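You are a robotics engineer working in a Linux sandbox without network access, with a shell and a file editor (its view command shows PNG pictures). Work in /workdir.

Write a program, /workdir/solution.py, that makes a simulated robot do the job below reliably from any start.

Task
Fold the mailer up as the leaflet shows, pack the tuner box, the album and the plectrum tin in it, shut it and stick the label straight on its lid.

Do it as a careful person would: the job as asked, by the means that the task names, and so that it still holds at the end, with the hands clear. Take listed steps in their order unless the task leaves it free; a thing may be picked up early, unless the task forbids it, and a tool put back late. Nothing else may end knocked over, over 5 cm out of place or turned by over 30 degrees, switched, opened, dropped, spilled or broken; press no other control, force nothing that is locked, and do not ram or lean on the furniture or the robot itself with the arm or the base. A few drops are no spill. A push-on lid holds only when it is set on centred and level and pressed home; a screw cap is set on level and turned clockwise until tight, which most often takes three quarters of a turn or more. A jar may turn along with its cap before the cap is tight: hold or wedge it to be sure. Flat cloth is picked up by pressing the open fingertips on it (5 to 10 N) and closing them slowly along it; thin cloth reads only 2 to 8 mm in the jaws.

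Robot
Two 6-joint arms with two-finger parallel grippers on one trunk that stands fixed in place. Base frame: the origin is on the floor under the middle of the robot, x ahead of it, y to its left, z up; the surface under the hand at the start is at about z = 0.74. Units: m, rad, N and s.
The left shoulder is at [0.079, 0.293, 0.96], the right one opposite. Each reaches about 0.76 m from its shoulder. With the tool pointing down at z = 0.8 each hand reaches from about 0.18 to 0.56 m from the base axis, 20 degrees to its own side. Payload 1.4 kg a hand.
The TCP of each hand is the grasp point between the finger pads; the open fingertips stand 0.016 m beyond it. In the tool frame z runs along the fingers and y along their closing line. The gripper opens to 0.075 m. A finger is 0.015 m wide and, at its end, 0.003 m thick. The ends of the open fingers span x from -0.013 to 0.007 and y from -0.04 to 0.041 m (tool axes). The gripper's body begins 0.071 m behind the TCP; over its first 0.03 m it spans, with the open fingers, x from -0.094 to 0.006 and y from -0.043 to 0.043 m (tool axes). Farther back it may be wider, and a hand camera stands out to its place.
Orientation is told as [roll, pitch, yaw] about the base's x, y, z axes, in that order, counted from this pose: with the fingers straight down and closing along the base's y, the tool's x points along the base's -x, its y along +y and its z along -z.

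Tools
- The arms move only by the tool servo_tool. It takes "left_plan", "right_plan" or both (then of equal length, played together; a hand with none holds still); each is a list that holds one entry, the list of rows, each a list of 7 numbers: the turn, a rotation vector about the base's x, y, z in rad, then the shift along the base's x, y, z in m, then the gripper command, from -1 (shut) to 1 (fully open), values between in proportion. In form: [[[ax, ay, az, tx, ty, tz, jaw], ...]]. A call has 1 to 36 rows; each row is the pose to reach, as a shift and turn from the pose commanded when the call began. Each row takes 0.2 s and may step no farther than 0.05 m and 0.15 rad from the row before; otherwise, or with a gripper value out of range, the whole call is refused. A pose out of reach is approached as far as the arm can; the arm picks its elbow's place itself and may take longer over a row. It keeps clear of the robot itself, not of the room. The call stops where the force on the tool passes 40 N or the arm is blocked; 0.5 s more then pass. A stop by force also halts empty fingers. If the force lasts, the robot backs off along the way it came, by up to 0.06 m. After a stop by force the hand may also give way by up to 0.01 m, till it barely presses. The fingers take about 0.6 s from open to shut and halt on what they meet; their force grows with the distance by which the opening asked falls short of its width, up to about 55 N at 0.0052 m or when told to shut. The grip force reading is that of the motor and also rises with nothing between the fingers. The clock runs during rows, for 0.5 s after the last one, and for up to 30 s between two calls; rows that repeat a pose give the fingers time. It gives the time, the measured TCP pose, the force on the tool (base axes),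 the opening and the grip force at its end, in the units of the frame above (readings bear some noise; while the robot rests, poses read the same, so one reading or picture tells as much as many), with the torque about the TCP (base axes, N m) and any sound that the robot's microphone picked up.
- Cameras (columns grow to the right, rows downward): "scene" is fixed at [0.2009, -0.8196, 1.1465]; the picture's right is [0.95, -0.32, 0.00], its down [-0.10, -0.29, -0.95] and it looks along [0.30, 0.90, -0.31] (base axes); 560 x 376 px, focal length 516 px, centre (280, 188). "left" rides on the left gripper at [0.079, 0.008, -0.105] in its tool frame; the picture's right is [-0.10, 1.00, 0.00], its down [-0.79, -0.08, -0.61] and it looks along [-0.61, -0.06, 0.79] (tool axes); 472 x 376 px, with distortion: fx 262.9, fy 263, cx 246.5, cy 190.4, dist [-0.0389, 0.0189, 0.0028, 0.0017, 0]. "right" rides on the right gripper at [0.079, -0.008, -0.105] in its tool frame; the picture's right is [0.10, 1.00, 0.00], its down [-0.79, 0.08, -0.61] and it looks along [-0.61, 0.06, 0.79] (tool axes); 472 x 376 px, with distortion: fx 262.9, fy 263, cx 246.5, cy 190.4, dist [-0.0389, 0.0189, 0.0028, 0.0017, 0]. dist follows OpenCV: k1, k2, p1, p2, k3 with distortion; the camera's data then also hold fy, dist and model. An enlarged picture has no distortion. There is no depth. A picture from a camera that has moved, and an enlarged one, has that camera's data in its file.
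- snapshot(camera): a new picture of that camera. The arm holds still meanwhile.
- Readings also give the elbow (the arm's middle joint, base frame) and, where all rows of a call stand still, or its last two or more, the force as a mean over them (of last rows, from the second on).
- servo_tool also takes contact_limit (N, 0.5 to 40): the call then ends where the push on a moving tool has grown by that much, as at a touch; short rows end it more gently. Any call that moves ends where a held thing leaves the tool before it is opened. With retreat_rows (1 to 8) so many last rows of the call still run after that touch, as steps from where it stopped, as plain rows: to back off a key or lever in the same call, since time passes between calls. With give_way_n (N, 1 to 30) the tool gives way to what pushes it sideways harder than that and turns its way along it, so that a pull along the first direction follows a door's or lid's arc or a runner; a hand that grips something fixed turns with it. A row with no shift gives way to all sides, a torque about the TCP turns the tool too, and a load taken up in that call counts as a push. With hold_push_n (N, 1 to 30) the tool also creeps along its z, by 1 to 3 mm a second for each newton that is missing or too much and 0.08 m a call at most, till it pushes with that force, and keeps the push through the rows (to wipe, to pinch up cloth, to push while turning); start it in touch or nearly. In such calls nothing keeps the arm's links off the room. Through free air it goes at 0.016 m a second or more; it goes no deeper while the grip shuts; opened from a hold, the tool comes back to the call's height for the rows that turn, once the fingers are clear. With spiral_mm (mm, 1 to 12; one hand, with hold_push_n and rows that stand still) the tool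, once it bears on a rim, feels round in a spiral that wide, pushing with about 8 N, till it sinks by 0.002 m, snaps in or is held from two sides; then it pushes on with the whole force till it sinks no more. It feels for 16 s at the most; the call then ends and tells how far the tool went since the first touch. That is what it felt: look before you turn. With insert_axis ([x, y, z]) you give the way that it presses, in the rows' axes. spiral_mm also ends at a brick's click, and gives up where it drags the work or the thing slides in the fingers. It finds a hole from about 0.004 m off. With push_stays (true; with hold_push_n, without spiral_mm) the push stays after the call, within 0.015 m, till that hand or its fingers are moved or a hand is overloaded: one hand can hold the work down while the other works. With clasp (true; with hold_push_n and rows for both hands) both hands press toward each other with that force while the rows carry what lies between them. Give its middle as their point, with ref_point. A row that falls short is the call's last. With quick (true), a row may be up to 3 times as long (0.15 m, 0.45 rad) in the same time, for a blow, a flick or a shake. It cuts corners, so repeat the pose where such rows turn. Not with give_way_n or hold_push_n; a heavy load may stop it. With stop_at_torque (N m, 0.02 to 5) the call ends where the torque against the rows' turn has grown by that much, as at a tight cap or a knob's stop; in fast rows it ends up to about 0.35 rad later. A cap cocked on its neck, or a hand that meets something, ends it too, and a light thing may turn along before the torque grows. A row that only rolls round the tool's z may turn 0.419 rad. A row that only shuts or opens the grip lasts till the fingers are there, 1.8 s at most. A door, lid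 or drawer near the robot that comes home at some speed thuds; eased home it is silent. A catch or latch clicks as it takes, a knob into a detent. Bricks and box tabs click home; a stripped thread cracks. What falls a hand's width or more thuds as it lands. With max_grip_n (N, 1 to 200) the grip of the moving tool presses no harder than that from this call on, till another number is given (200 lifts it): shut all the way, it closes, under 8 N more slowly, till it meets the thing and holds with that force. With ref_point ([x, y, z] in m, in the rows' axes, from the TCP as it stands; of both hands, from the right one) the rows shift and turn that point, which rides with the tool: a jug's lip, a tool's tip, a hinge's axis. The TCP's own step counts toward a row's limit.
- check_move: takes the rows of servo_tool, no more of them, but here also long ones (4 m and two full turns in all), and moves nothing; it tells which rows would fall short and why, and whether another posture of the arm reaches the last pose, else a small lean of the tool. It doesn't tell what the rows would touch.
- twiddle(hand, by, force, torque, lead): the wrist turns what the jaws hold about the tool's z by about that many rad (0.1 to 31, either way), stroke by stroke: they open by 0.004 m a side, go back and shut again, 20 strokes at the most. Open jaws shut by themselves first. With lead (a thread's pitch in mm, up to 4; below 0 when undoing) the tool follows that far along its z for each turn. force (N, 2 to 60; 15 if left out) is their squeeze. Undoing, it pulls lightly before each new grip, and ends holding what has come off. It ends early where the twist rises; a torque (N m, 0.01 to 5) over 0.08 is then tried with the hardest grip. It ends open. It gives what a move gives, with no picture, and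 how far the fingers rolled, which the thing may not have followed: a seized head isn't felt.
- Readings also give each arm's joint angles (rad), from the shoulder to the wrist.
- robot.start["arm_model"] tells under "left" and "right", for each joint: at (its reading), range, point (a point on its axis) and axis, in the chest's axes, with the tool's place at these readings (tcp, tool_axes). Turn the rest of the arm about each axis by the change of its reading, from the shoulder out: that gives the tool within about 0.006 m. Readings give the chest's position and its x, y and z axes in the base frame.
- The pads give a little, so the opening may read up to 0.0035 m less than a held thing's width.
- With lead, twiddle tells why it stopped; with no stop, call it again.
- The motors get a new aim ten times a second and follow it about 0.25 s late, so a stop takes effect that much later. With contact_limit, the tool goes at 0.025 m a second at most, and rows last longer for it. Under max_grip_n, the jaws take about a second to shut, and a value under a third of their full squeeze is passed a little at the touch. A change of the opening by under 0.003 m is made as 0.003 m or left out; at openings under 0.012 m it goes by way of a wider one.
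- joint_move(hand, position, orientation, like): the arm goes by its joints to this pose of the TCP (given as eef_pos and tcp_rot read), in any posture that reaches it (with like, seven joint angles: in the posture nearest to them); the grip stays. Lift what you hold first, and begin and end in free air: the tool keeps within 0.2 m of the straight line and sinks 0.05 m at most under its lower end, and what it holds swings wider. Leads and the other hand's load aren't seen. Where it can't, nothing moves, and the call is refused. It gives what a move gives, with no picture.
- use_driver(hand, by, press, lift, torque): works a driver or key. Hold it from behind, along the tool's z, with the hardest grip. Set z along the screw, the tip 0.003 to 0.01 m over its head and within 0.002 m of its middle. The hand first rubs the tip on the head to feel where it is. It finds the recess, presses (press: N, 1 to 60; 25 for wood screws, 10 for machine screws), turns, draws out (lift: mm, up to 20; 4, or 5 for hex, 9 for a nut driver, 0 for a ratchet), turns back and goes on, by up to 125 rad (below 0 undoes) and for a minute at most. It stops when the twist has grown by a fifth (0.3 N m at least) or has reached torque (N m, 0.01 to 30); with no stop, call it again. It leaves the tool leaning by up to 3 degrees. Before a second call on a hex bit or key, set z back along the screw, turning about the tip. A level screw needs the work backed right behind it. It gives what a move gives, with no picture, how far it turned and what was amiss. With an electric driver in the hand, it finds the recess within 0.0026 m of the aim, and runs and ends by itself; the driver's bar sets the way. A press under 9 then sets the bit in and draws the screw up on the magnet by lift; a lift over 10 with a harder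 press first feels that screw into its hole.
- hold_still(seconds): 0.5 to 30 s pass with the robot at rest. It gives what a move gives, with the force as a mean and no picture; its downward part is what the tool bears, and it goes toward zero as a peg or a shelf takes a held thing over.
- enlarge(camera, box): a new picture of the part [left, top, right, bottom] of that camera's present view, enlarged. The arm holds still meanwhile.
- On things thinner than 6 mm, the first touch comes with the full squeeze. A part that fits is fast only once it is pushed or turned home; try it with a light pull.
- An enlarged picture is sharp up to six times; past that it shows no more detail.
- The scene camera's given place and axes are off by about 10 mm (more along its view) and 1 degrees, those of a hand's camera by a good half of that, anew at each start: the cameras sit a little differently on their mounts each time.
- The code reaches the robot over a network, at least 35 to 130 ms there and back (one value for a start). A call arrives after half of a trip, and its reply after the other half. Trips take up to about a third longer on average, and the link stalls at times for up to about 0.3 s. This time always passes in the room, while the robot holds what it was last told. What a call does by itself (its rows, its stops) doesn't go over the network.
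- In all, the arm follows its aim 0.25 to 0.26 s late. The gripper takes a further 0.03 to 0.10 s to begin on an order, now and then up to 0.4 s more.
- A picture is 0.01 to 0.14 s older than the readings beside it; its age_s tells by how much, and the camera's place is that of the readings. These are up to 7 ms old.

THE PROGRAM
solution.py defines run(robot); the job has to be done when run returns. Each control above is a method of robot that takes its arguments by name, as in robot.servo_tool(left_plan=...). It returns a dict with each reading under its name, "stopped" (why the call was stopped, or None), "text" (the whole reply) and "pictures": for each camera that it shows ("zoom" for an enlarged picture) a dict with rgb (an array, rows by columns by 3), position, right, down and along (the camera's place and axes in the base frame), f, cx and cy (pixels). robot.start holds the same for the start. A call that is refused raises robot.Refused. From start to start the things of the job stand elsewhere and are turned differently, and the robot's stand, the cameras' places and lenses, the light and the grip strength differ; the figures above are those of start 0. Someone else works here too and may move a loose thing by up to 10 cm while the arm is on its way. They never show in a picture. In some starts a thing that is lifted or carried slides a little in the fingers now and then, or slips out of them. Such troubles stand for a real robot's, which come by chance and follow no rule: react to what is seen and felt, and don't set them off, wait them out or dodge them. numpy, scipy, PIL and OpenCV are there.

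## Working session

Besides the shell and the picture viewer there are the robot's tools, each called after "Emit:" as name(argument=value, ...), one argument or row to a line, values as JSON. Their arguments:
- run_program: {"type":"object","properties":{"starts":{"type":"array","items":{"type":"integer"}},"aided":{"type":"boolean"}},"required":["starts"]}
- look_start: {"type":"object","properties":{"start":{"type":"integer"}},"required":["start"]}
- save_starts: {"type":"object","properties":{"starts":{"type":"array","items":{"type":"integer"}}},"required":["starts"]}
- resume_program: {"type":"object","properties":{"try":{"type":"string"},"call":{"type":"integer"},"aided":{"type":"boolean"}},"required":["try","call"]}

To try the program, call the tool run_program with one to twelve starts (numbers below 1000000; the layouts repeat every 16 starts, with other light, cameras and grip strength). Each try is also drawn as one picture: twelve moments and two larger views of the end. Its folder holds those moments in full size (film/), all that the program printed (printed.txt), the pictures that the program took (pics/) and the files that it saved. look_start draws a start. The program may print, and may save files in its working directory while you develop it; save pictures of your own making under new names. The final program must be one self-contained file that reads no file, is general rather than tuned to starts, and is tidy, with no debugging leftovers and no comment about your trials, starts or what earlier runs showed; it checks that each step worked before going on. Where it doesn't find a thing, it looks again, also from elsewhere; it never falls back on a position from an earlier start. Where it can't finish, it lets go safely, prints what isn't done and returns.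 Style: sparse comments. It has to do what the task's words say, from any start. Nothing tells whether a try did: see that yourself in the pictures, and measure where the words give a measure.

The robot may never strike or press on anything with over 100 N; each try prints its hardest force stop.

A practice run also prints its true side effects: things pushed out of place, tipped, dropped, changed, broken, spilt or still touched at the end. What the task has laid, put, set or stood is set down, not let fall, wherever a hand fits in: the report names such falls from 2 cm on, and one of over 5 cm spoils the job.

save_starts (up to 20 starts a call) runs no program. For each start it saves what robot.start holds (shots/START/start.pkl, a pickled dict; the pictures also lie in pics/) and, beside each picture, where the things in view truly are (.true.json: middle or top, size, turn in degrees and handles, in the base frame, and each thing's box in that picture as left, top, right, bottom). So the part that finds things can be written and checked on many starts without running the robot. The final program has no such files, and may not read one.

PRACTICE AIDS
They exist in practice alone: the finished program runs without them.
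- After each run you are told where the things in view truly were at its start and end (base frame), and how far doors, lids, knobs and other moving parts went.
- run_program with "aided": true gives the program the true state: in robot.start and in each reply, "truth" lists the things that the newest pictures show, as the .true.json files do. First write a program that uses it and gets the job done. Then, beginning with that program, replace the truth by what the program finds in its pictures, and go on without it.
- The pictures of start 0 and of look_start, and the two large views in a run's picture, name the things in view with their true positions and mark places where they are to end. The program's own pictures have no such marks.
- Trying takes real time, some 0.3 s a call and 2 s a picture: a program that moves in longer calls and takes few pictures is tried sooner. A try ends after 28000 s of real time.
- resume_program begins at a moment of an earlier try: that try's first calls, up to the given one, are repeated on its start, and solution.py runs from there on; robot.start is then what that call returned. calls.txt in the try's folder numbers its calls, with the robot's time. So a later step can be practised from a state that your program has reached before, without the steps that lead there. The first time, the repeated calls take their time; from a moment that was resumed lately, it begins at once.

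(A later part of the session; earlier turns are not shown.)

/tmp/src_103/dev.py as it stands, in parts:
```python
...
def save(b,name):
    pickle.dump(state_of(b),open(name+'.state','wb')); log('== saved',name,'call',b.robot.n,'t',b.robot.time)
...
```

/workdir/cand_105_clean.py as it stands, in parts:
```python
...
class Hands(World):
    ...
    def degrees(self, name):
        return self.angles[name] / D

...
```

Emit:
run_program(
  starts=[172,173,174,175,176,177,178,179,180,181],
)

```text
start 172: the program ran to its end; ended at 1623 s after 760 calls; force stops 0; side effects: none; picture: runs/106_start172/film.png
truly, at the start (base frame, m): mailer middle [0.352, -0.069, 0.741], turned -92.0 degrees; tuner box middle [0.377, 0.244, 0.749], turned 17.0 degrees; mailer inside top [0.356, -0.069, 0.743], turned -92.0 degrees; album middle [0.518, 0.217, 0.748], turned -145.0 degrees; plectrum tin middle [0.254, 0.236, 0.748], turned 54.0 degrees; label middle [0.497, -0.344, 0.815], turned -101.0 degrees; mailer front wall middle [0.255, -0.066, 0.741], turned to 0.0 degrees (shut 90.0, open 0.0); mailer right outer wall middle [0.347, -0.209, 0.741], turned to 0.0 degrees (shut 90.0, open 0.0); mailer right front ear middle [0.251, -0.201, 0.741], turned to -0.0 degrees (shut 90.0, open 0.0); mailer right wall top middle [0.346, -0.244, 0.741], turned to 0.0 degrees (shut 90.0, open 0.0); mailer back wall middle [0.45, -0.073, 0.741], turned to -0.0 degrees (shut 90.0, open 0.0); mailer right back ear middle [0.444, -0.207, 0.741], turned to 0.0 degrees (shut 90.0, open 0.0); mailer right inner wall middle [0.345, -0.278, 0.741], turned to 0.0 degrees (shut 90.0, open 0.0); mailer left front ear middle [0.26, 0.069, 0.741], turned to -0.0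 degrees (shut 90.0, open 0.0); mailer left outer wall middle [0.357, 0.071, 0.741], turned to 0.0 degrees (shut 90.0, open 0.0); mailer left wall top middle [0.358, 0.106, 0.741], turned to 0.0 degrees (shut 90.0, open 0.0)
truly, at the end (base frame, m): label middle [0.364, -0.021, 0.804], turned -94.0 degrees; mailer left wall top middle [0.372, 0.105, 0.805], turned to 90.0 degrees (shut 90.0, open 0.0); mailer right wall top middle [0.354, -0.105, 0.804], turned to 92.0 degrees (shut 90.0, open 0.0); mailer left lid wing middle [0.371, 0.096, 0.779], turned to 91.8 degrees (shut 90.0, open 0.0); mailer left outer wall middle [0.372, 0.108, 0.773], turned to 89.6 degrees (shut 90.0, open 0.0); mailer right lid wing middle [0.355, -0.095, 0.779], turned to 92.4 degrees (shut 90.0, open 0.0); mailer right outer wall middle [0.354, -0.108, 0.773], turned to 89.6 degrees (shut 90.0, open 0.0); mailer left inner wall middle [0.371, 0.101, 0.773], turned to 89.3 degrees (shut 90.0, open 0.0); mailer right inner wall middle [0.355, -0.101, 0.773], turned to 87.3 degrees (shut 90.0, open 0.0); mailer lid middle [0.363, 0.0, 0.802], turned to 90.9 degrees (shut 90.0, open 0.0); mailer front wall middle [0.296, 0.006, 0.773], turned to 89.2 degrees (shut 90.0, open 0.0); mailer tuck flap middle [0.299, 0.006, 0.772], turned to 88.7 degrees (shut 90.0, open 0.0)
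truly, parts that move: mailer front wall turns from 90 (shut) to 0 (open) degrees: 0 at the start, 0 to 146.2 on the way, 89.2 at the end; mailer right outer wall turns from 90 (shut) to 0 (open) degrees: 0 at the start, 0 to 90.4 on the way, 89.6 at the end; mailer right front ear turns from 90 (shut) to 0 (open) degrees: -0 at the start, -23.2 to 149.5 on the way, 89.6 at the end; mailer right wall top turns from 90 (shut) to 0 (open) degrees: 0 at the start, 0 to 98.2 on the way, 92 at the end; mailer back wall turns from 90 (shut) to 0 (open) degrees: -0 at the start, -0.1 to 146.9 on the way, 91.2 at the end; mailer right back ear turns from 90 (shut) to 0 (open) degrees: 0 at the start, -12.4 to 158.4 on the way, 89.6 at the end; mailer right inner wall turns from 90 (shut) to 0 (open) degrees: 0 at the start, 0 to 110.8 on the way, 87.3 at the end; mailer left front ear turns from 90 (shut) to 0 (open) degrees: -0 at the start, -23.2 to 143.7 on the way, 89.6 at the end
The mailer is packed, shut and labelled.

start 173: the program ran to its end; ended at 1736 s after 819 calls; force stops 1, the hardest at 40 N; side effects: none; picture: runs/106_start173/film.png
truly, at the start (base frame, m): mailer middle [0.337, -0.132, 0.741], turned -63.0 degrees; tuner box middle [0.33, 0.212, 0.749], turned -102.0 degrees; mailer inside top [0.341, -0.13, 0.743], turned -63.0 degrees; album middle [0.486, 0.19, 0.748], turned 24.0 degrees; plectrum tin middle [0.23, 0.155, 0.748], turned 2.0 degrees; label middle [0.479, -0.434, 0.815], turned -84.0 degrees; mailer left back ear middle [0.361, 0.032, 0.741], turned to 0.0 degrees (shut 90.0, open 0.0); mailer right outer wall middle [0.401, -0.256, 0.741], turned to 0.0 degrees (shut 90.0, open 0.0); mailer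 left inner wall middle [0.241, 0.054, 0.741], turned to 0.0 degrees (shut 90.0, open 0.0); mailer left wall top middle [0.257, 0.023, 0.741], turned to 0.0 degrees (shut 90.0, open 0.0); mailer front wall middle [0.25, -0.177, 0.741], turned to 0.0 degrees (shut 90.0, open 0.0); mailer left outer wall middle [0.273, -0.008, 0.741], turned to 0.0 degrees (shut 90.0, open 0.0); mailer back wall middle [0.425, -0.087, 0.741], turned to -0.0 degrees (shut 90.0, open 0.0); mailer right front ear middle [0.313, -0.296, 0.741], turned to -0.0 degrees (shut 90.0, open 0.0); mailer right wall top middle [0.417, -0.287, 0.741], turned to 0.0 degrees (shut 90.0, open 0.0); mailer right back ear middle [0.485, -0.207, 0.741], turned to 0.0 degrees (shut 90.0, open 0.0)
truly, at the end (base frame, m): label middle [0.365, -0.008, 0.804], turned -96.0 degrees; mailer left wall top middle [0.372, 0.119, 0.804], turned to 91.5 degrees (shut 90.0, open 0.0); mailer right wall top middle [0.353, -0.091, 0.805], turned to 86.5 degrees (shut 90.0, open 0.0); mailer left lid wing middle [0.371, 0.109, 0.779], turned to 93.2 degrees (shut 90.0, open 0.0); mailer left outer wall middle [0.372, 0.122, 0.773], turned to 89.6 degrees (shut 90.0, open 0.0); mailer left inner wall middle [0.372, 0.115, 0.773], turned to 87.9 degrees (shut 90.0, open 0.0); mailer right lid wing middle [0.354, -0.082, 0.779], turned to 92.9 degrees (shut 90.0, open 0.0); mailer right outer wall middle [0.353, -0.094, 0.773], turned to 89.6 degrees (shut 90.0, open 0.0); mailer right inner wall middle [0.354, -0.087, 0.774], turned to 92.8 degrees (shut 90.0, open 0.0); mailer lid middle [0.363, 0.014, 0.802], turned to 90.9 degrees (shut 90.0, open 0.0); mailer front wall middle [0.296, 0.02, 0.773], turned to 89.2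 degrees (shut 90.0, open 0.0); mailer tuck flap middle [0.299, 0.019, 0.772], turned to 88.8 degrees (shut 90.0, open 0.0)
truly, parts that move: mailer left back ear turns from 90 (shut) to 0 (open) degrees: 0 at the start, -24.8 to 159.3 on the way, 89.6 at the end; mailer right outer wall turns from 90 (shut) to 0 (open) degrees: 0 at the start, 0 to 90.3 on the way, 89.6 at the end; mailer left inner wall turns from 90 (shut) to 0 (open) degrees: 0 at the start, 0 to 109.8 on the way, 87.9 at the end; mailer left wall top turns from 90 (shut) to 0 (open) degrees: 0 at the start, 0 to 98.6 on the way, 91.5 at the end; mailer front wall turns from 90 (shut) to 0 (open) degrees: 0 at the start, 0 to 147.7 on the way, 89.2 at the end; mailer left outer wall turns from 90 (shut) to 0 (open) degrees: 0 at the start, -0.1 to 90.4 on the way, 89.6 at the end; mailer back wall turns from 90 (shut) to 0 (open) degrees: -0 at the start, -0 to 146.4 on the way, 91.2 at the end; mailer right front ear turns from 90 (shut) to 0 (open) degrees: -0 at the start, -27.8 to 149.2 on the way, 89.6 at the end
The mailer is packed, shut and labelled.

start 174: the program ran to its end; ended at 1563 s after 738 calls; force stops 0; side effects: none; picture: runs/106_start174/film.png
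truly, at the start (base frame, m): mailer middle [0.417, 0.032, 0.741], turned -97.0 degrees; tuner box middle [0.447, 0.367, 0.749], turned 156.0 degrees; mailer inside top [0.421, 0.031, 0.743], turned -97.0 degrees; album middle [0.632, 0.252, 0.748], turned 25.0 degrees; plectrum tin middle [0.334, 0.291, 0.748], turned -149.0 degrees; label middle [0.595, -0.215, 0.815], turned -100.0 degrees; mailer left front ear middle [0.338, 0.178, 0.741], turned to -0.0 degrees (shut 90.0, open 0.0); mailer left wall top middle [0.439, 0.205, 0.741], turned to 0.0 degrees (shut 90.0, open 0.0); mailer left inner wall middle [0.444, 0.239, 0.741], turned to 0.0 degrees (shut 90.0, open 0.0); mailer left outer wall middle [0.435, 0.171, 0.741], turned to 0.0 degrees (shut 90.0, open 0.0); mailer front wall middle [0.32, 0.044, 0.741], turned to 0.0 degrees (shut 90.0, open 0.0); mailer left back ear middle [0.53, 0.153, 0.741], turned to 0.0 degrees (shut 90.0, open 0.0); mailer right inner wall middle [0.39, -0.176, 0.741], turned to 0.0 degrees (shut 90.0, open 0.0); mailer back wall middle [0.514, 0.019, 0.741], turned to -0.0 degrees (shut 90.0, open 0.0); mailer right wall top middle [0.394, -0.142, 0.741], turned to 0.0 degrees (shut 90.0, open 0.0); mailer right front ear middle [0.304, -0.089, 0.741], turned to -0.0 degrees (shut 90.0, open 0.0)
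truly, at the end (base frame, m): label middle [0.352, 0.003, 0.804], turned -90.0 degrees; mailer right wall top middle [0.348, -0.078, 0.804], turned to 92.4 degrees (shut 90.0, open 0.0); mailer left wall top middle [0.351, 0.132, 0.804], turned to 92.2 degrees (shut 90.0, open 0.0); mailer right lid wing middle [0.348, -0.069, 0.779], turned to 92.4 degrees (shut 90.0, open 0.0); mailer right outer wall middle [0.348, -0.082, 0.773], turned to 89.6 degrees (shut 90.0, open 0.0); mailer left lid wing middle [0.35, 0.123, 0.779], turned to 92.8 degrees (shut 90.0, open 0.0); mailer right inner wall middle [0.348, -0.075, 0.773], turned to 86.9 degrees (shut 90.0, open 0.0); mailer left outer wall middle [0.351, 0.135, 0.773], turned to 89.6 degrees (shut 90.0, open 0.0); mailer left inner wall middle [0.351, 0.128, 0.773], turned to 87.1 degrees (shut 90.0, open 0.0); mailer lid middle [0.35, 0.027, 0.802], turned to 90.9 degrees (shut 90.0, open 0.0); mailer front wall middle [0.283, 0.028, 0.773], turned to 89.2 degrees (shut 90.0, open 0.0); mailer tuck flap middle [0.286, 0.028, 0.772], turned to 88.7 degrees (shut 90.0, open 0.0)
truly, parts that move: mailer left front ear turns from 90 (shut) to 0 (open) degrees: -0 at the start, -19.4 to 144.4 on the way, 89.6 at the end; mailer left wall top turns from 90 (shut) to 0 (open) degrees: 0 at the start, 0 to 98.3 on the way, 92.2 at the end; mailer left inner wall turns from 90 (shut) to 0 (open) degrees: 0 at the start, -0.1 to 106.7 on the way, 87.1 at the end; mailer left outer wall turns from 90 (shut) to 0 (open) degrees: 0 at the start, 0 to 90.4 on the way, 89.6 at the end; mailer front wall turns from 90 (shut) to 0 (open) degrees: 0 at the start, 0 to 144.7 on the way, 89.2 at the end; mailer left back ear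 turns from 90 (shut) to 0 (open) degrees: 0 at the start, -27.8 to 153.8 on the way, 89.6 at the end; mailer right inner wall turns from 90 (shut) to 0 (open) degrees: 0 at the start, 0 to 110.7 on the way, 86.9 at the end; mailer back wall turns from 90 (shut) to 0 (open) degrees: -0 at the start, -0 to 147.4 on the way, 91.2 at the end
The mailer is packed, shut and labelled.

start 175: the program ran to its end; ended at 1719 s after 783 calls; force stops 0; side effects: none; picture: runs/106_start175/film.png
truly, at the start (base frame, m): mailer middle [0.325, -0.094, 0.741], turned -110.0 degrees; tuner box middle [0.369, 0.216, 0.749], turned -56.0 degrees; mailer inside top [0.329, -0.096, 0.743], turned -110.0 degrees; album middle [0.554, 0.086, 0.748], turned -31.0 degrees; plectrum tin middle [0.247, 0.179, 0.748], turned -79.0 degrees; label middle [0.528, -0.445, 0.815], turned -85.0 degrees; mailer left front ear middle [0.281, 0.066, 0.741], turned to -0.0 degrees (shut 90.0, open 0.0); mailer left wall top middle [0.386, 0.07, 0.741], turned to 0.0 degrees (shut 90.0, open 0.0); mailer left outer wall middle [0.374, 0.037, 0.741], turned to 0.0 degrees (shut 90.0, open 0.0); mailer left inner wall middle [0.398, 0.102, 0.741], turned to 0.0 degrees (shut 90.0, open 0.0); mailer right outer wall middle [0.276, -0.225, 0.741], turned to 0.0 degrees (shut 90.0, open 0.0); mailer front wall middle [0.233, -0.06, 0.741], turned to 0.0 degrees (shut 90.0, open 0.0); mailer left back ear middle [0.463, -0.002, 0.741], turned to 0.0 degrees (shut 90.0, open 0.0); mailer right wall top middle [0.264, -0.258, 0.741], turned to 0.0 degrees (shut 90.0, open 0.0); mailer right front ear middle [0.187, -0.187, 0.741], turned to -0.0 degrees (shut 90.0, open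 0.0); mailer right back ear middle [0.368, -0.254, 0.741], turned to 0.0 degrees (shut 90.0, open 0.0)
truly, at the end (base frame, m): label middle [0.351, -0.009, 0.804], turned -94.0 degrees; mailer left wall top middle [0.351, 0.122, 0.804], turned to 91.8 degrees (shut 90.0, open 0.0); mailer right wall top middle [0.341, -0.088, 0.804], turned to 92.3 degrees (shut 90.0, open 0.0); mailer left lid wing middle [0.35, 0.113, 0.779], turned to 92.1 degrees (shut 90.0, open 0.0); mailer left outer wall middle [0.351, 0.126, 0.773], turned to 89.6 degrees (shut 90.0, open 0.0); mailer left inner wall middle [0.351, 0.119, 0.773], turned to 87.5 degrees (shut 90.0, open 0.0); mailer right lid wing middle [0.341, -0.079, 0.779], turned to 92.6 degrees (shut 90.0, open 0.0); mailer right outer wall middle [0.341, -0.091, 0.773], turned to 89.6 degrees (shut 90.0, open 0.0); mailer right inner wall middle [0.342, -0.084, 0.773], turned to 87.0 degrees (shut 90.0, open 0.0); mailer lid middle [0.347, 0.017, 0.802], turned to 90.9 degrees (shut 90.0, open 0.0); mailer front wall middle [0.28, 0.02, 0.773], turned to 89.3 degrees (shut 90.0, open 0.0); mailer tuck flap middle [0.283, 0.02, 0.772], turned to 88.7 degrees (shut 90.0, open 0.0); mailer back wall middle [0.412, 0.014, 0.773], turned to 91.1 degrees (shut 90.0, open 0.0)
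truly, parts that move: mailer left front ear turns from 90 (shut) to 0 (open) degrees: -0 at the start, -22.4 to 145.3 on the way, 89.6 at the end; mailer left wall top turns from 90 (shut) to 0 (open) degrees: 0 at the start, 0 to 98 on the way, 91.8 at the end; mailer left outer wall turns from 90 (shut) to 0 (open) degrees: 0 at the start, -0.1 to 90.4 on the way, 89.6 at the end; mailer left inner wall turns from 90 (shut) to 0 (open) degrees: 0 at the start, -0.1 to 105.7 on the way, 87.5 at the end; mailer right outer wall turns from 90 (shut) to 0 (open) degrees: 0 at the start, 0 to 90.4 on the way, 89.6 at the end; mailer front wall turns from 90 (shut) to 0 (open) degrees: 0 at the start, 0 to 145.9 on the way, 89.3 at the end; mailer left back ear turns from 90 (shut) to 0 (open) degrees: 0 at the start, -27.5 to 154.8 on the way, 89.6 at the end; mailer right wall top turns from 90 (shut) to 0 (open) degrees: 0 at the start, 0 to 98.1 on the way, 92.3 at the end
The mailer is packed, shut and labelled.

start 176: the program ran to its end; ended at 1812 s after 898 calls; force stops 2, the hardest at 40 N; side effects: none; picture: runs/106_start176/film.png
truly, at the start (base frame, m): mailer middle [0.388, -0.068, 0.741], turned -99.0 degrees; tuner box middle [0.375, 0.299, 0.749], turned -35.0 degrees; mailer inside top [0.392, -0.069, 0.743], turned -99.0 degrees; album middle [0.529, 0.209, 0.748], turned -82.0 degrees; plectrum tin middle [0.264, 0.238, 0.748], turned -91.0 degrees; label middle [0.512, -0.298, 0.815], turned -105.0 degrees; mailer left inner wall middle [0.421, 0.139, 0.742], turned to 0.0 degrees (shut 90.0, open 0.0); mailer left wall top middle [0.416, 0.105, 0.742], turned to 0.0 degrees (shut 90.0, open 0.0); mailer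 left front ear middle [0.314, 0.08, 0.742], turned to 0.0 degrees (shut 90.0, open 0.0); mailer left outer wall middle [0.41, 0.07, 0.741], turned to 0.0 degrees (shut 90.0, open 0.0); mailer left back ear middle [0.505, 0.05, 0.741], turned to 0.0 degrees (shut 90.0, open 0.0); mailer right inner wall middle [0.356, -0.275, 0.742], turned to 0.0 degrees (shut 90.0, open 0.0); mailer front wall middle [0.292, -0.053, 0.741], turned to 0.0 degrees (shut 90.0, open 0.0); mailer right wall top middle [0.361, -0.241, 0.742], turned to 0.0 degrees (shut 90.0, open 0.0); mailer right outer wall middle [0.366, -0.206, 0.742], turned to 0.0 degrees (shut 90.0, open 0.0); mailer right front ear middle [0.272, -0.186, 0.741], turned to 0.0 degrees (shut 90.0, open 0.0)
truly, at the end (base frame, m): label middle [0.367, -0.013, 0.804], turned -95.0 degrees; mailer left wall top middle [0.376, 0.116, 0.804], turned to 91.0 degrees (shut 90.0, open 0.0); mailer right wall top middle [0.358, -0.094, 0.804], turned to 92.5 degrees (shut 90.0, open 0.0); mailer left front ear middle [0.339, 0.119, 0.772], turned to 89.6 degrees (shut 90.0, open 0.0); mailer left lid wing middle [0.374, 0.107, 0.779], turned to 92.1 degrees (shut 90.0, open 0.0); mailer left outer wall middle [0.376, 0.119, 0.773], turned to 89.6 degrees (shut 90.0, open 0.0); mailer right lid wing middle [0.358, -0.084, 0.779], turned to 92.8 degrees (shut 90.0, open 0.0); mailer right outer wall middle [0.357, -0.097, 0.773], turned to 89.6 degrees (shut 90.0, open 0.0); mailer left inner wall middle [0.375, 0.112, 0.773], turned to 88.4 degrees (shut 90.0, open 0.0); mailer right inner wall middle [0.358, -0.09, 0.773], turned to 86.9 degrees (shut 90.0, open 0.0); mailer lid middle [0.367, 0.011, 0.802], turned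 to 90.9 degrees (shut 90.0, open 0.0); mailer front wall middle [0.3, 0.017, 0.773], turned to 89.2 degrees (shut 90.0, open 0.0); mailer tuck flap middle [0.303, 0.017, 0.772], turned to 88.7 degrees (shut 90.0, open 0.0); label feeder middle [0.537, -0.305, 0.777], turned -105.0 degrees
truly, parts that move: mailer left inner wall turns from 90 (shut) to 0 (open) degrees: 0 at the start, -0.1 to 110.2 on the way, 88.4 at the end; mailer left wall top turns from 90 (shut) to 0 (open) degrees: 0 at the start, 0 to 98.2 on the way, 91 at the end; mailer left front ear turns from 90 (shut) to 0 (open) degrees: 0 at the start, -19 to 146.4 on the way, 89.6 at the end; mailer left outer wall turns from 90 (shut) to 0 (open) degrees: 0 at the start, 0 to 90.5 on the way, 89.6 at the end; mailer left back ear turns from 90 (shut) to 0 (open) degrees: 0 at the start, -33 to 152.2 on the way, 89.6 at the end; mailer right inner wall turns from 90 (shut) to 0 (open) degrees: 0 at the start, -0.2 to 107.9 on the way, 86.9 at the end; mailer front wall turns from 90 (shut) to 0 (open) degrees: 0 at the start, 0 to 144.6 on the way, 89.2 at the end; mailer right wall top turns from 90 (shut) to 0 (open) degrees: 0 at the start, 0 to 98.2 on the way, 92.5 at the end
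The mailer is packed, shut and labelled.

start 177: the program ran to its end; ended at 1679 s after 781 calls; force stops 0; side effects: none; picture: runs/106_start177/film.png
truly, at the start (base frame, m): mailer middle [0.339, -0.125, 0.741], turned -73.0 degrees; tuner box middle [0.286, 0.179, 0.749], turned -4.0 degrees; mailer inside top [0.343, -0.124, 0.743], turned -73.0 degrees; album middle [0.552, 0.269, 0.748], turned 117.0 degrees; plectrum tin middle [0.441, 0.218, 0.748], turned -142.0 degrees; label middle [0.551, -0.38, 0.815], turned -62.0 degrees; mailer front wall middle [0.246, -0.153, 0.741], turned to 0.0 degrees (shut 90.0, open 0.0); mailer back wall middle [0.433, -0.097, 0.741], turned to -0.0 degrees (shut 90.0, open 0.0); mailer left outer wall middle [0.3, 0.009, 0.741], turned to 0.0 degrees (shut 90.0, open 0.0); mailer left front ear middle [0.208, -0.023, 0.741], turned to -0.0 degrees (shut 90.0, open 0.0); mailer right outer wall middle [0.379, -0.259, 0.741], turned to 0.0 degrees (shut 90.0, open 0.0); mailer right front ear middle [0.285, -0.282, 0.741], turned to -0.0 degrees (shut 90.0, open 0.0); mailer left wall top middle [0.29, 0.043, 0.741], turned to 0.0 degrees (shut 90.0, open 0.0); mailer right wall top middle [0.389, -0.292, 0.741], turned to 0.0 degrees (shut 90.0, open 0.0); mailer left back ear middle [0.394, 0.032, 0.741], turned to 0.0 degrees (shut 90.0, open 0.0); mailer right back ear middle [0.471, -0.226, 0.741], turned to 0.0 degrees (shut 90.0, open 0.0)
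truly, at the end (base frame, m): label middle [0.351, -0.027, 0.804], turned -98.0 degrees; mailer right wall top middle [0.338, -0.108, 0.804], turned to 92.5 degrees (shut 90.0, open 0.0); mailer left wall top middle [0.368, 0.1, 0.804], turned to 92.5 degrees (shut 90.0, open 0.0); mailer left front ear middle [0.331, 0.105, 0.772], turned to 89.6 degrees (shut 90.0, open 0.0); mailer right lid wing middle [0.339, -0.099, 0.779], turned to 92.6 degrees (shut 90.0, open 0.0); mailer right outer wall middle [0.337, -0.111, 0.773], turned to 89.6 degrees (shut 90.0, open 0.0); mailer left lid wing middle [0.366, 0.091, 0.779], turned to 92.6 degrees (shut 90.0, open 0.0); mailer left outer wall middle [0.368, 0.103, 0.773], turned to 89.6 degrees (shut 90.0, open 0.0); mailer right inner wall middle [0.338, -0.104, 0.773], turned to 86.9 degrees (shut 90.0, open 0.0); mailer left inner wall middle [0.367, 0.096, 0.773], turned to 86.8 degrees (shut 90.0, open 0.0); mailer lid middle [0.353, -0.004, 0.802], turned to 90.8 degrees (shut 90.0, open 0.0); mailer front wall middle [0.286, 0.005, 0.773], turned to 89.2 degrees (shut 90.0, open 0.0); mailer tuck flap middle [0.289, 0.005, 0.772], turned to 88.8 degrees (shut 90.0, open 0.0)
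truly, parts that move: mailer front wall turns from 90 (shut) to 0 (open) degrees: 0 at the start, 0 to 145.2 on the way, 89.2 at the end; mailer back wall turns from 90 (shut) to 0 (open) degrees: -0 at the start, -0 to 147.8 on the way, 91.2 at the end; mailer left outer wall turns from 90 (shut) to 0 (open) degrees: 0 at the start, -0.1 to 90.4 on the way, 89.6 at the end; mailer left front ear turns from 90 (shut) to 0 (open) degrees: -0 at the start, -20.6 to 136.8 on the way, 89.6 at the end; mailer right outer wall turns from 90 (shut) to 0 (open) degrees: 0 at the start, 0 to 90.4 on the way, 89.6 at the end; mailer right front ear turns from 90 (shut) to 0 (open) degrees: -0 at the start, -20.6 to 149.5 on the way, 89.6 at the end; mailer left wall top turns from 90 (shut) to 0 (open) degrees: 0 at the start, 0 to 98.8 on the way, 92.5 at the end; mailer right wall top turns from 90 (shut) to 0 (open) degrees: 0 at the start, 0 to 98.2 on the way, 92.5 at the end
The mailer is packed, shut and labelled.

start 178: the program ran to its end; ended at 1598 s after 741 calls; force stops 1, the hardest at 40 N; side effects: none; picture: runs/106_start178/film.png
truly, at the start (base frame, m): mailer middle [0.378, 0.014, 0.741], turned -82.0 degrees; tuner box middle [0.567, 0.339, 0.749], turned -69.0 degrees; mailer inside top [0.382, 0.014, 0.743], turned -82.0 degrees; album middle [0.435, 0.329, 0.748], turned 64.0 degrees; plectrum tin middle [0.343, 0.34, 0.748], turned -11.0 degrees; label middle [0.543, -0.262, 0.815], turned -94.0 degrees; mailer left inner wall middle [0.349, 0.221, 0.741], turned to 0.0 degrees (shut 90.0, open 0.0); mailer left wall top middle [0.353, 0.187, 0.741], turned to 0.0 degrees (shut 90.0, open 0.0); mailer left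 outer wall middle [0.358, 0.152, 0.741], turned to 0.0 degrees (shut 90.0, open 0.0); mailer left front ear middle [0.263, 0.134, 0.741], turned to -0.0 degrees (shut 90.0, open 0.0); mailer left back ear middle [0.455, 0.161, 0.741], turned to 0.0 degrees (shut 90.0, open 0.0); label feeder middle [0.569, -0.264, 0.777], turned -94.0 degrees; mailer right inner wall middle [0.407, -0.194, 0.741], turned to 0.0 degrees (shut 90.0, open 0.0); mailer left lid wing middle [0.555, 0.16, 0.741], turned to 0.0 degrees (shut 90.0, open 0.0); mailer right wall top middle [0.402, -0.16, 0.741], turned to 0.0 degrees (shut 90.0, open 0.0); mailer front wall middle [0.281, 0.0, 0.741], turned to 0.0 degrees (shut 90.0, open 0.0)
truly, at the end (base frame, m): label middle [0.345, -0.02, 0.804], turned -92.0 degrees; mailer left wall top middle [0.346, 0.111, 0.804], turned to 91.8 degrees (shut 90.0, open 0.0); mailer right wall top middle [0.337, -0.099, 0.804], turned to 92.2 degrees (shut 90.0, open 0.0); mailer left lid wing middle [0.345, 0.102, 0.779], turned to 92.4 degrees (shut 90.0, open 0.0); mailer left outer wall middle [0.346, 0.115, 0.773], turned to 89.6 degrees (shut 90.0, open 0.0); mailer left inner wall middle [0.346, 0.107, 0.773], turned to 87.5 degrees (shut 90.0, open 0.0); mailer right lid wing middle [0.337, -0.09, 0.779], turned to 93.0 degrees (shut 90.0, open 0.0); mailer right outer wall middle [0.337, -0.102, 0.773], turned to 89.6 degrees (shut 90.0, open 0.0); mailer right inner wall middle [0.337, -0.095, 0.773], turned to 87.1 degrees (shut 90.0, open 0.0); mailer lid middle [0.342, 0.006, 0.802], turned to 90.9 degrees (shut 90.0, open 0.0); mailer front wall middle [0.274, 0.009, 0.773], turned to 89.3 degrees (shut 90.0, open 0.0); mailer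 tuck flap middle [0.277, 0.009, 0.772], turned to 88.7 degrees (shut 90.0, open 0.0); mailer back wall middle [0.407, 0.003, 0.773], turned to 91.1 degrees (shut 90.0, open 0.0)
truly, parts that move: mailer left inner wall turns from 90 (shut) to 0 (open) degrees: 0 at the start, -0.1 to 109.1 on the way, 87.5 at the end; mailer left wall top turns from 90 (shut) to 0 (open) degrees: 0 at the start, 0 to 98.1 on the way, 91.8 at the end; mailer left outer wall turns from 90 (shut) to 0 (open) degrees: 0 at the start, 0 to 90.4 on the way, 89.6 at the end; mailer left front ear turns from 90 (shut) to 0 (open) degrees: -0 at the start, -23.5 to 142.4 on the way, 89.6 at the end; mailer left back ear turns from 90 (shut) to 0 (open) degrees: 0 at the start, -27.3 to 154 on the way, 89.6 at the end; mailer right inner wall turns from 90 (shut) to 0 (open) degrees: 0 at the start, -0.1 to 110.3 on the way, 87.1 at the end; mailer left lid wing turns from 90 (shut) to 0 (open) degrees: 0 at the start, -2.1 to 160.6 on the way, 92.4 at the end; mailer right wall top turns from 90 (shut) to 0 (open) degrees: 0 at the start, 0 to 98.2 on the way, 92.2 at the end
The mailer is packed, shut and labelled.

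start 179: the program ran to its end; ended at 1688 s after 772 calls; force stops 0; side effects: none; picture: runs/106_start179/film.png
truly, at the start (base frame, m): mailer middle [0.364, -0.008, 0.741], turned -90.0 degrees; tuner box middle [0.432, 0.293, 0.749], turned 22.0 degrees; mailer inside top [0.368, -0.008, 0.743], turned -90.0 degrees; album middle [0.573, 0.241, 0.748], turned 86.0 degrees; plectrum tin middle [0.255, 0.31, 0.748], turned -111.0 degrees; label middle [0.484, -0.266, 0.815], turned -97.0 degrees; mailer left front ear middle [0.268, 0.128, 0.741], turned to -0.0 degrees (shut 90.0, open 0.0); mailer left wall top middle [0.365, 0.167, 0.741], turned to 0.0 degrees (shut 90.0, open 0.0); mailer left outer wall middle [0.364, 0.132, 0.741], turned to 0.0 degrees (shut 90.0, open 0.0); mailer left inner wall middle [0.365, 0.201, 0.741], turned to 0.0 degrees (shut 90.0, open 0.0); mailer right inner wall middle [0.362, -0.217, 0.741], turned to 0.0 degrees (shut 90.0, open 0.0); label feeder middle [0.51, -0.269, 0.777], turned -97.0 degrees; mailer right wall top middle [0.362, -0.183, 0.741], turned to 0.0 degrees (shut 90.0, open 0.0); mailer left back ear middle [0.461, 0.126, 0.741], turned to 0.0 degrees (shut 90.0, open 0.0); mailer front wall middle [0.266, -0.007, 0.741], turned to 0.0 degrees (shut 90.0, open 0.0); mailer right front ear middle [0.266, -0.142, 0.741], turned to -0.0 degrees (shut 90.0, open 0.0)
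truly, at the end (base frame, m): label middle [0.361, -0.014, 0.804], turned -95.0 degrees; mailer left wall top middle [0.372, 0.111, 0.804], turned to 92.6 degrees (shut 90.0, open 0.0); mailer right wall top middle [0.352, -0.099, 0.804], turned to 92.6 degrees (shut 90.0, open 0.0); mailer left lid wing middle [0.371, 0.102, 0.779], turned to 92.5 degrees (shut 90.0, open 0.0); mailer left outer wall middle [0.372, 0.114, 0.773], turned to 89.6 degrees (shut 90.0, open 0.0); mailer left inner wall middle [0.372, 0.107, 0.773], turned to 86.7 degrees (shut 90.0, open 0.0); mailer right lid wing middle [0.352, -0.089, 0.779], turned to 93.2 degrees (shut 90.0, open 0.0); mailer right outer wall middle [0.351, -0.102, 0.773], turned to 89.6 degrees (shut 90.0, open 0.0); mailer right inner wall middle [0.352, -0.095, 0.773], turned to 86.7 degrees (shut 90.0, open 0.0); mailer lid middle [0.362, 0.006, 0.802], turned to 90.9 degrees (shut 90.0, open 0.0); mailer front wall middle [0.295, 0.013, 0.773], turned to 89.2 degrees (shut 90.0, open 0.0); label feeder middle [0.51, -0.269, 0.777], turned -97.0 degrees; mailer tuck flap middle [0.298, 0.012, 0.772], turned to 88.7 degrees (shut 90.0, open 0.0)
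truly, parts that move: mailer left front ear turns from 90 (shut) to 0 (open) degrees: -0 at the start, -25 to 142.7 on the way, 89.6 at the end; mailer left wall top turns from 90 (shut) to 0 (open) degrees: 0 at the start, 0 to 98.6 on the way, 92.6 at the end; mailer left outer wall turns from 90 (shut) to 0 (open) degrees: 0 at the start, 0 to 90.1 on the way, 89.6 at the end; mailer left inner wall turns from 90 (shut) to 0 (open) degrees: 0 at the start, 0 to 107.2 on the way, 86.7 at the end; mailer right inner wall turns from 90 (shut) to 0 (open) degrees: 0 at the start, -0.1 to 108.3 on the way, 86.7 at the end; mailer right wall top turns from 90 (shut) to 0 (open) degrees: 0 at the start, 0 to 98.3 on the way, 92.6 at the end; mailer left back ear turns from 90 (shut) to 0 (open) degrees: 0 at the start, -21.3 to 147.7 on the way, 89.6 at the end; mailer front wall turns from 90 (shut) to 0 (open) degrees: 0 at the start, 0 to 146.8 on the way, 89.2 at the end
The mailer is packed, shut and labelled.

start 180: the program ran to its end; ended at 1659 s after 780 calls; force stops 0; side effects: none; picture: runs/106_start180/film.png
truly, at the start (base frame, m): mailer middle [0.417, 0.002, 0.741], turned -85.0 degrees; tuner box middle [0.536, 0.285, 0.749], turned -3.0 degrees; mailer inside top [0.421, 0.002, 0.743], turned -85.0 degrees; album middle [0.648, 0.322, 0.748], turned 68.0 degrees; plectrum tin middle [0.404, 0.314, 0.748], turned 26.0 degrees; label middle [0.591, -0.22, 0.815], turned -90.0 degrees; mailer front wall middle [0.32, -0.007, 0.741], turned to 0.0 degrees (shut 90.0, open 0.0); mailer right front ear middle [0.332, -0.141, 0.741], turned to -0.0 degrees (shut 90.0, open 0.0); mailer left inner wall middle [0.4,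 0.21, 0.741], turned to 0.0 degrees (shut 90.0, open 0.0); mailer left wall top middle [0.403, 0.176, 0.741], turned to 0.0 degrees (shut 90.0, open 0.0); mailer left front ear middle [0.309, 0.128, 0.741], turned to -0.0 degrees (shut 90.0, open 0.0); mailer left outer wall middle [0.405, 0.141, 0.741], turned to 0.0 degrees (shut 90.0, open 0.0); mailer right outer wall middle [0.429, -0.138, 0.741], turned to 0.0 degrees (shut 90.0, open 0.0); mailer right wall top middle [0.432, -0.173, 0.741], turned to 0.0 degrees (shut 90.0, open 0.0); mailer right inner wall middle [0.434, -0.207, 0.741], turned to 0.0 degrees (shut 90.0, open 0.0); mailer left back ear middle [0.502, 0.144, 0.741], turned to 0.0 degrees (shut 90.0, open 0.0)
truly, at the end (base frame, m): label middle [0.373, 0.005, 0.804], turned -89.0 degrees; mailer left wall top middle [0.371, 0.134, 0.805], turned to 88.6 degrees (shut 90.0, open 0.0); mailer right wall top middle [0.368, -0.076, 0.805], turned to 86.4 degrees (shut 90.0, open 0.0); mailer left front ear middle [0.334, 0.135, 0.772], turned to 89.6 degrees (shut 90.0, open 0.0); mailer left lid wing middle [0.37, 0.125, 0.779], turned to 91.3 degrees (shut 90.0, open 0.0); mailer left outer wall middle [0.371, 0.138, 0.773], turned to 89.6 degrees (shut 90.0, open 0.0); mailer right lid wing middle [0.368, -0.067, 0.779], turned to 92.6 degrees (shut 90.0, open 0.0); mailer right outer wall middle [0.368, -0.08, 0.773], turned to 89.6 degrees (shut 90.0, open 0.0); mailer left inner wall middle [0.371, 0.13, 0.774], turned to 90.7 degrees (shut 90.0, open 0.0); mailer right inner wall middle [0.368, -0.072, 0.774], turned to 92.9 degrees (shut 90.0, open 0.0); mailer lid middle [0.37, 0.029, 0.802], turned to 90.8 degrees (shut 90.0, open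 0.0); mailer front wall middle [0.303, 0.03, 0.773], turned to 89.2 degrees (shut 90.0, open 0.0); mailer tuck flap middle [0.306, 0.03, 0.772], turned to 88.8 degrees (shut 90.0, open 0.0)
truly, parts that move: mailer front wall turns from 90 (shut) to 0 (open) degrees: 0 at the start, 0 to 143.7 on the way, 89.2 at the end; mailer right front ear turns from 90 (shut) to 0 (open) degrees: -0 at the start, -16.9 to 153.1 on the way, 89.6 at the end; mailer left inner wall turns from 90 (shut) to 0 (open) degrees: 0 at the start, 0 to 108.2 on the way, 90.7 at the end; mailer left wall top turns from 90 (shut) to 0 (open) degrees: 0 at the start, 0 to 98.3 on the way, 88.6 at the end; mailer left front ear turns from 90 (shut) to 0 (open) degrees: -0 at the start, -16.9 to 141 on the way, 89.6 at the end; mailer left outer wall turns from 90 (shut) to 0 (open) degrees: 0 at the start, 0 to 89.9 on the way, 89.6 at the end; mailer right outer wall turns from 90 (shut) to 0 (open) degrees: 0 at the start, -0.1 to 90.4 on the way, 89.6 at the end; mailer right wall top turns from 90 (shut) to 0 (open) degrees: 0 at the start, 0 to 98.2 on the way, 86.4 at the end
The mailer is packed, shut and labelled.

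start 181: the program ran to its end; ended at 1800 s after 833 calls; force stops 0; side effects: none; picture: runs/106_start181/film.png
truly, at the start (base frame, m): mailer middle [0.324, -0.087, 0.741], turned -91.0 degrees; tuner box middle [0.447, 0.258, 0.749], turned -147.0 degrees; mailer inside top [0.328, -0.087, 0.743], turned -91.0 degrees; album middle [0.515, 0.158, 0.748], turned -170.0 degrees; plectrum tin middle [0.26, 0.208, 0.748], turned -129.0 degrees; label middle [0.467, -0.363, 0.815], turned -78.0 degrees; mailer left inner wall middle [0.326, 0.123, 0.741], turned to 0.0 degrees (shut 90.0, open 0.0); mailer left wall top middle [0.326, 0.088, 0.741], turned to 0.0 degrees (shut 90.0, open 0.0); mailer left outer wall middle [0.325, 0.053, 0.741], turned to 0.0 degrees (shut 90.0, open 0.0); mailer left back ear middle [0.422, 0.047, 0.741], turned to 0.0 degrees (shut 90.0, open 0.0); mailer front wall middle [0.226, -0.085, 0.741], turned to 0.0 degrees (shut 90.0, open 0.0); mailer left front ear middle [0.229, 0.05, 0.741], turned to -0.0 degrees (shut 90.0, open 0.0); mailer right front ear middle [0.225, -0.22, 0.741], turned to -0.0 degrees (shut 90.0, open 0.0); mailer right outer wall middle [0.322, -0.226, 0.741], turned to 0.0 degrees (shut 90.0, open 0.0); mailer left lid wing middle [0.521, 0.032, 0.741], turned to 0.0 degrees (shut 90.0, open 0.0); mailer back wall middle [0.422, -0.088, 0.741], turned to -0.0 degrees (shut 90.0, open 0.0)
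truly, at the end (base frame, m): label middle [0.353, -0.009, 0.804], turned -92.0 degrees; mailer right wall top middle [0.349, -0.091, 0.804], turned to 92.3 degrees (shut 90.0, open 0.0); mailer left wall top middle [0.357, 0.119, 0.804], turned to 92.1 degrees (shut 90.0, open 0.0); mailer right lid wing middle [0.349, -0.082, 0.779], turned to 92.5 degrees (shut 90.0, open 0.0); mailer right outer wall middle [0.349, -0.094, 0.773], turned to 89.6 degrees (shut 90.0, open 0.0); mailer right inner wall middle [0.349, -0.087, 0.773], turned to 87.1 degrees (shut 90.0, open 0.0); mailer left lid wing middle [0.356, 0.11, 0.779], turned to 92.5 degrees (shut 90.0, open 0.0); mailer left outer wall middle [0.357, 0.123, 0.773], turned to 89.6 degrees (shut 90.0, open 0.0); mailer left inner wall middle [0.357, 0.115, 0.773], turned to 87.3 degrees (shut 90.0, open 0.0); mailer lid middle [0.353, 0.014, 0.802], turned to 90.9 degrees (shut 90.0, open 0.0); label feeder middle [0.493, -0.358, 0.777], turned -78.0 degrees; mailer front wall middle [0.286, 0.017, 0.773], turned to 89.2 degrees (shut 90.0, open 0.0); mailer tuck flap middle [0.289, 0.017, 0.772], turned to 88.8 degrees (shut 90.0, open 0.0)
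truly, parts that move: mailer left inner wall turns from 90 (shut) to 0 (open) degrees: 0 at the start, -0.1 to 109.1 on the way, 87.3 at the end; mailer left wall top turns from 90 (shut) to 0 (open) degrees: 0 at the start, 0 to 98.8 on the way, 92.1 at the end; mailer left outer wall turns from 90 (shut) to 0 (open) degrees: 0 at the start, -0.1 to 90.4 on the way, 89.6 at the end; mailer left back ear turns from 90 (shut) to 0 (open) degrees: 0 at the start, -25.4 to 155.1 on the way, 89.6 at the end; mailer front wall turns from 90 (shut) to 0 (open) degrees: 0 at the start, 0 to 148.5 on the way, 89.2 at the end; mailer left front ear turns from 90 (shut) to 0 (open) degrees: -0 at the start, -29 to 144.2 on the way, 89.6 at the end; mailer right front ear turns from 90 (shut) to 0 (open) degrees: -0 at the start, -29 to 150.4 on the way, 89.6 at the end; mailer right outer wall turns from 90 (shut) to 0 (open) degrees: 0 at the start, 0 to 90.4 on the way, 89.6 at the end
The mailer is packed, shut and labelled.
```

```bash
cd /workdir && cmp cand_105_clean.py solution.py && echo same && grep -n -E "truth|open\(|pickle|STATE|imwrite|\.save\(" solution.py | head; python3 - <<'E'
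from PIL import Image
ims=[Image.open(f'runs/106_start{s}/film.png').convert('RGB') for s in range(172,182)]
print(ims[0].size)
W,H=ims[0].size
import glob
print(sorted(glob.glob('runs/106_start172/film/*'))[-4:])
E
```

```text
same
(1280, 1000)
['runs/106_start172/film/08_991s.png', 'runs/106_start172/film/09_1234s.png', 'runs/106_start172/film/10_1443s.png', 'runs/106_start172/film/11_1623s.png']
```

View /workdir/runs/106_start176/film.png

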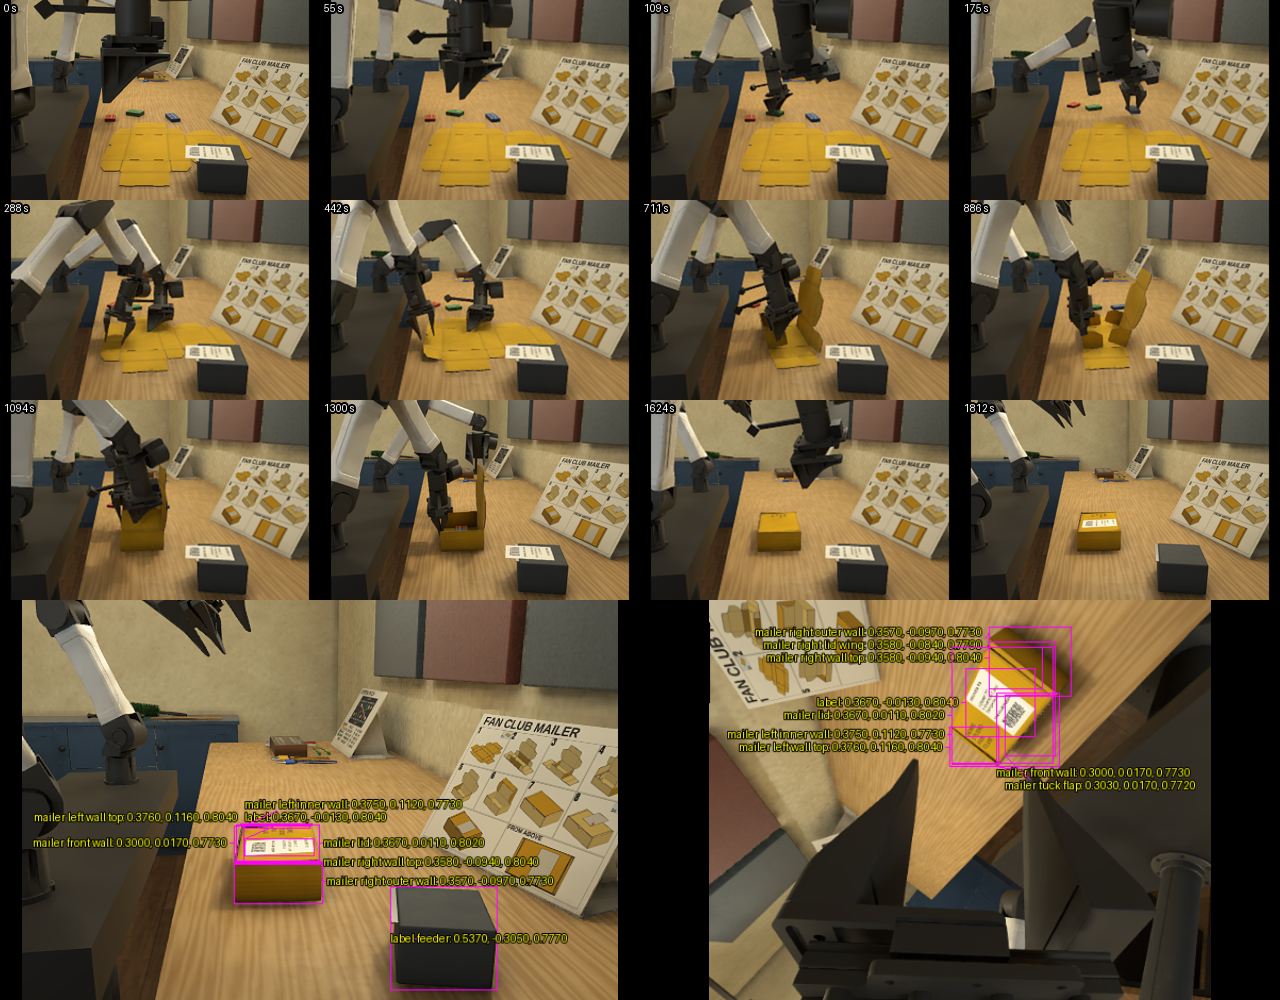

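```bash
cd /workdir && python3 - <<'E'
from PIL import Image, ImageDraw
import glob, math
out=Image.new('RGB',(4*420,3*282))
for i,s in enumerate(range(172,182)):
    im=Image.open(sorted(glob.glob(f'runs/106_start{s}/film/*'))[-1]).convert('RGB').resize((420,282))
    ImageDraw.Draw(im).text((4,4),str(s),fill=(255,255,0))
    out.paste(im,((i%4)*420,(i//4)*282))
out.save('/tmp/ends106.png')
d={172:(-94,.372,.108,.354,-.108),173:(-96,.372,.122,.353,-.094),174:(-90,.351,.135,.348,-.082),175:(-94,.351,.126,.341,-.091),176:(-95,.376,.119,.357,-.097),177:(-98,.368,.103,.337,-.111),178:(-92,.346,.115,.337,-.102),179:(-95,.372,.114,.351,-.102),180:(-89,.371,.138,.368,-.08),181:(-92,.357,.123,.349,-.094)}
for s,(l,a,b,c,e) in d.items(): print(s, round(l-math.degrees(math.atan2(e-b,c-a)),1))
E
grep -a -i -l -E "thud|slip|left the tool|leaves the tool" runs/106_start*/* 2>/dev/null | head; head -5 runs/106_start176/calls.txt; ls runs/106_start176
```

```text
172 0.8
173 -1.0
174 0.8
175 -1.4
176 0.0
177 0.2
178 0.4
179 0.6
180 1.8
181 0.1
runs/106_start172/solution.py
runs/106_start173/solution.py
runs/106_start174/solution.py
runs/106_start175/solution.py
runs/106_start176/solution.py
runs/106_start177/solution.py
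runs/106_start178/solution.py
runs/106_start179/solution.py
runs/106_start180/solution.py
runs/106_start181/solution.py
1 2.0 s servo_tool
2 4.2 s servo_tool
3 4.3 s snapshot
4 7.0 s servo_tool
5 9.2 s servo_tool
calls.txt
film
film.png
pics
printed.txt
solution.py
```

View /tmp/ends106.png

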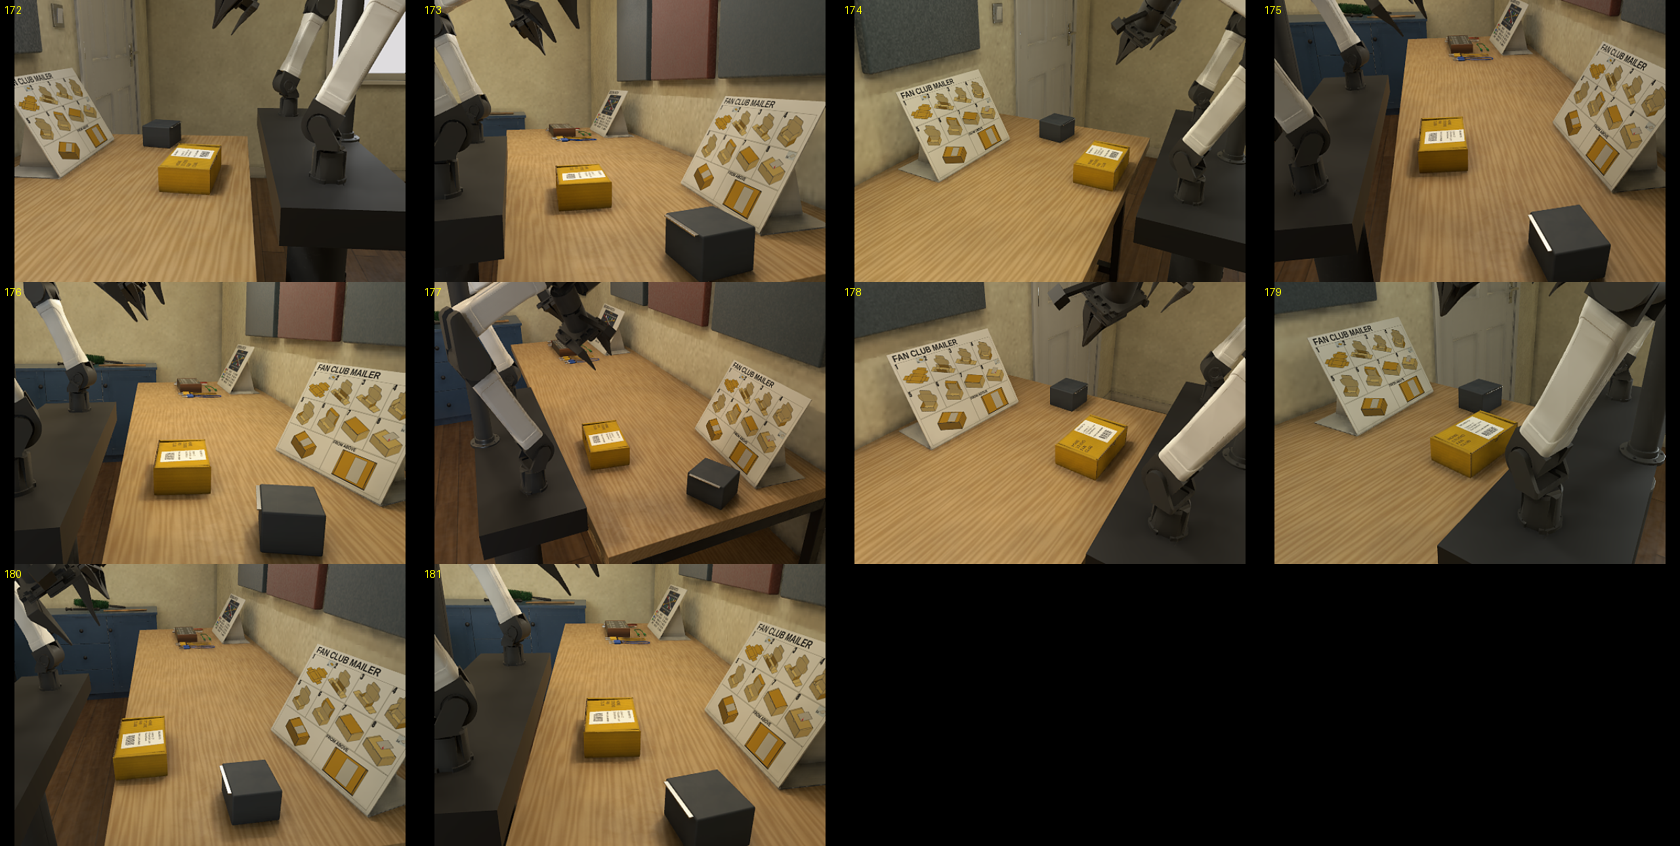

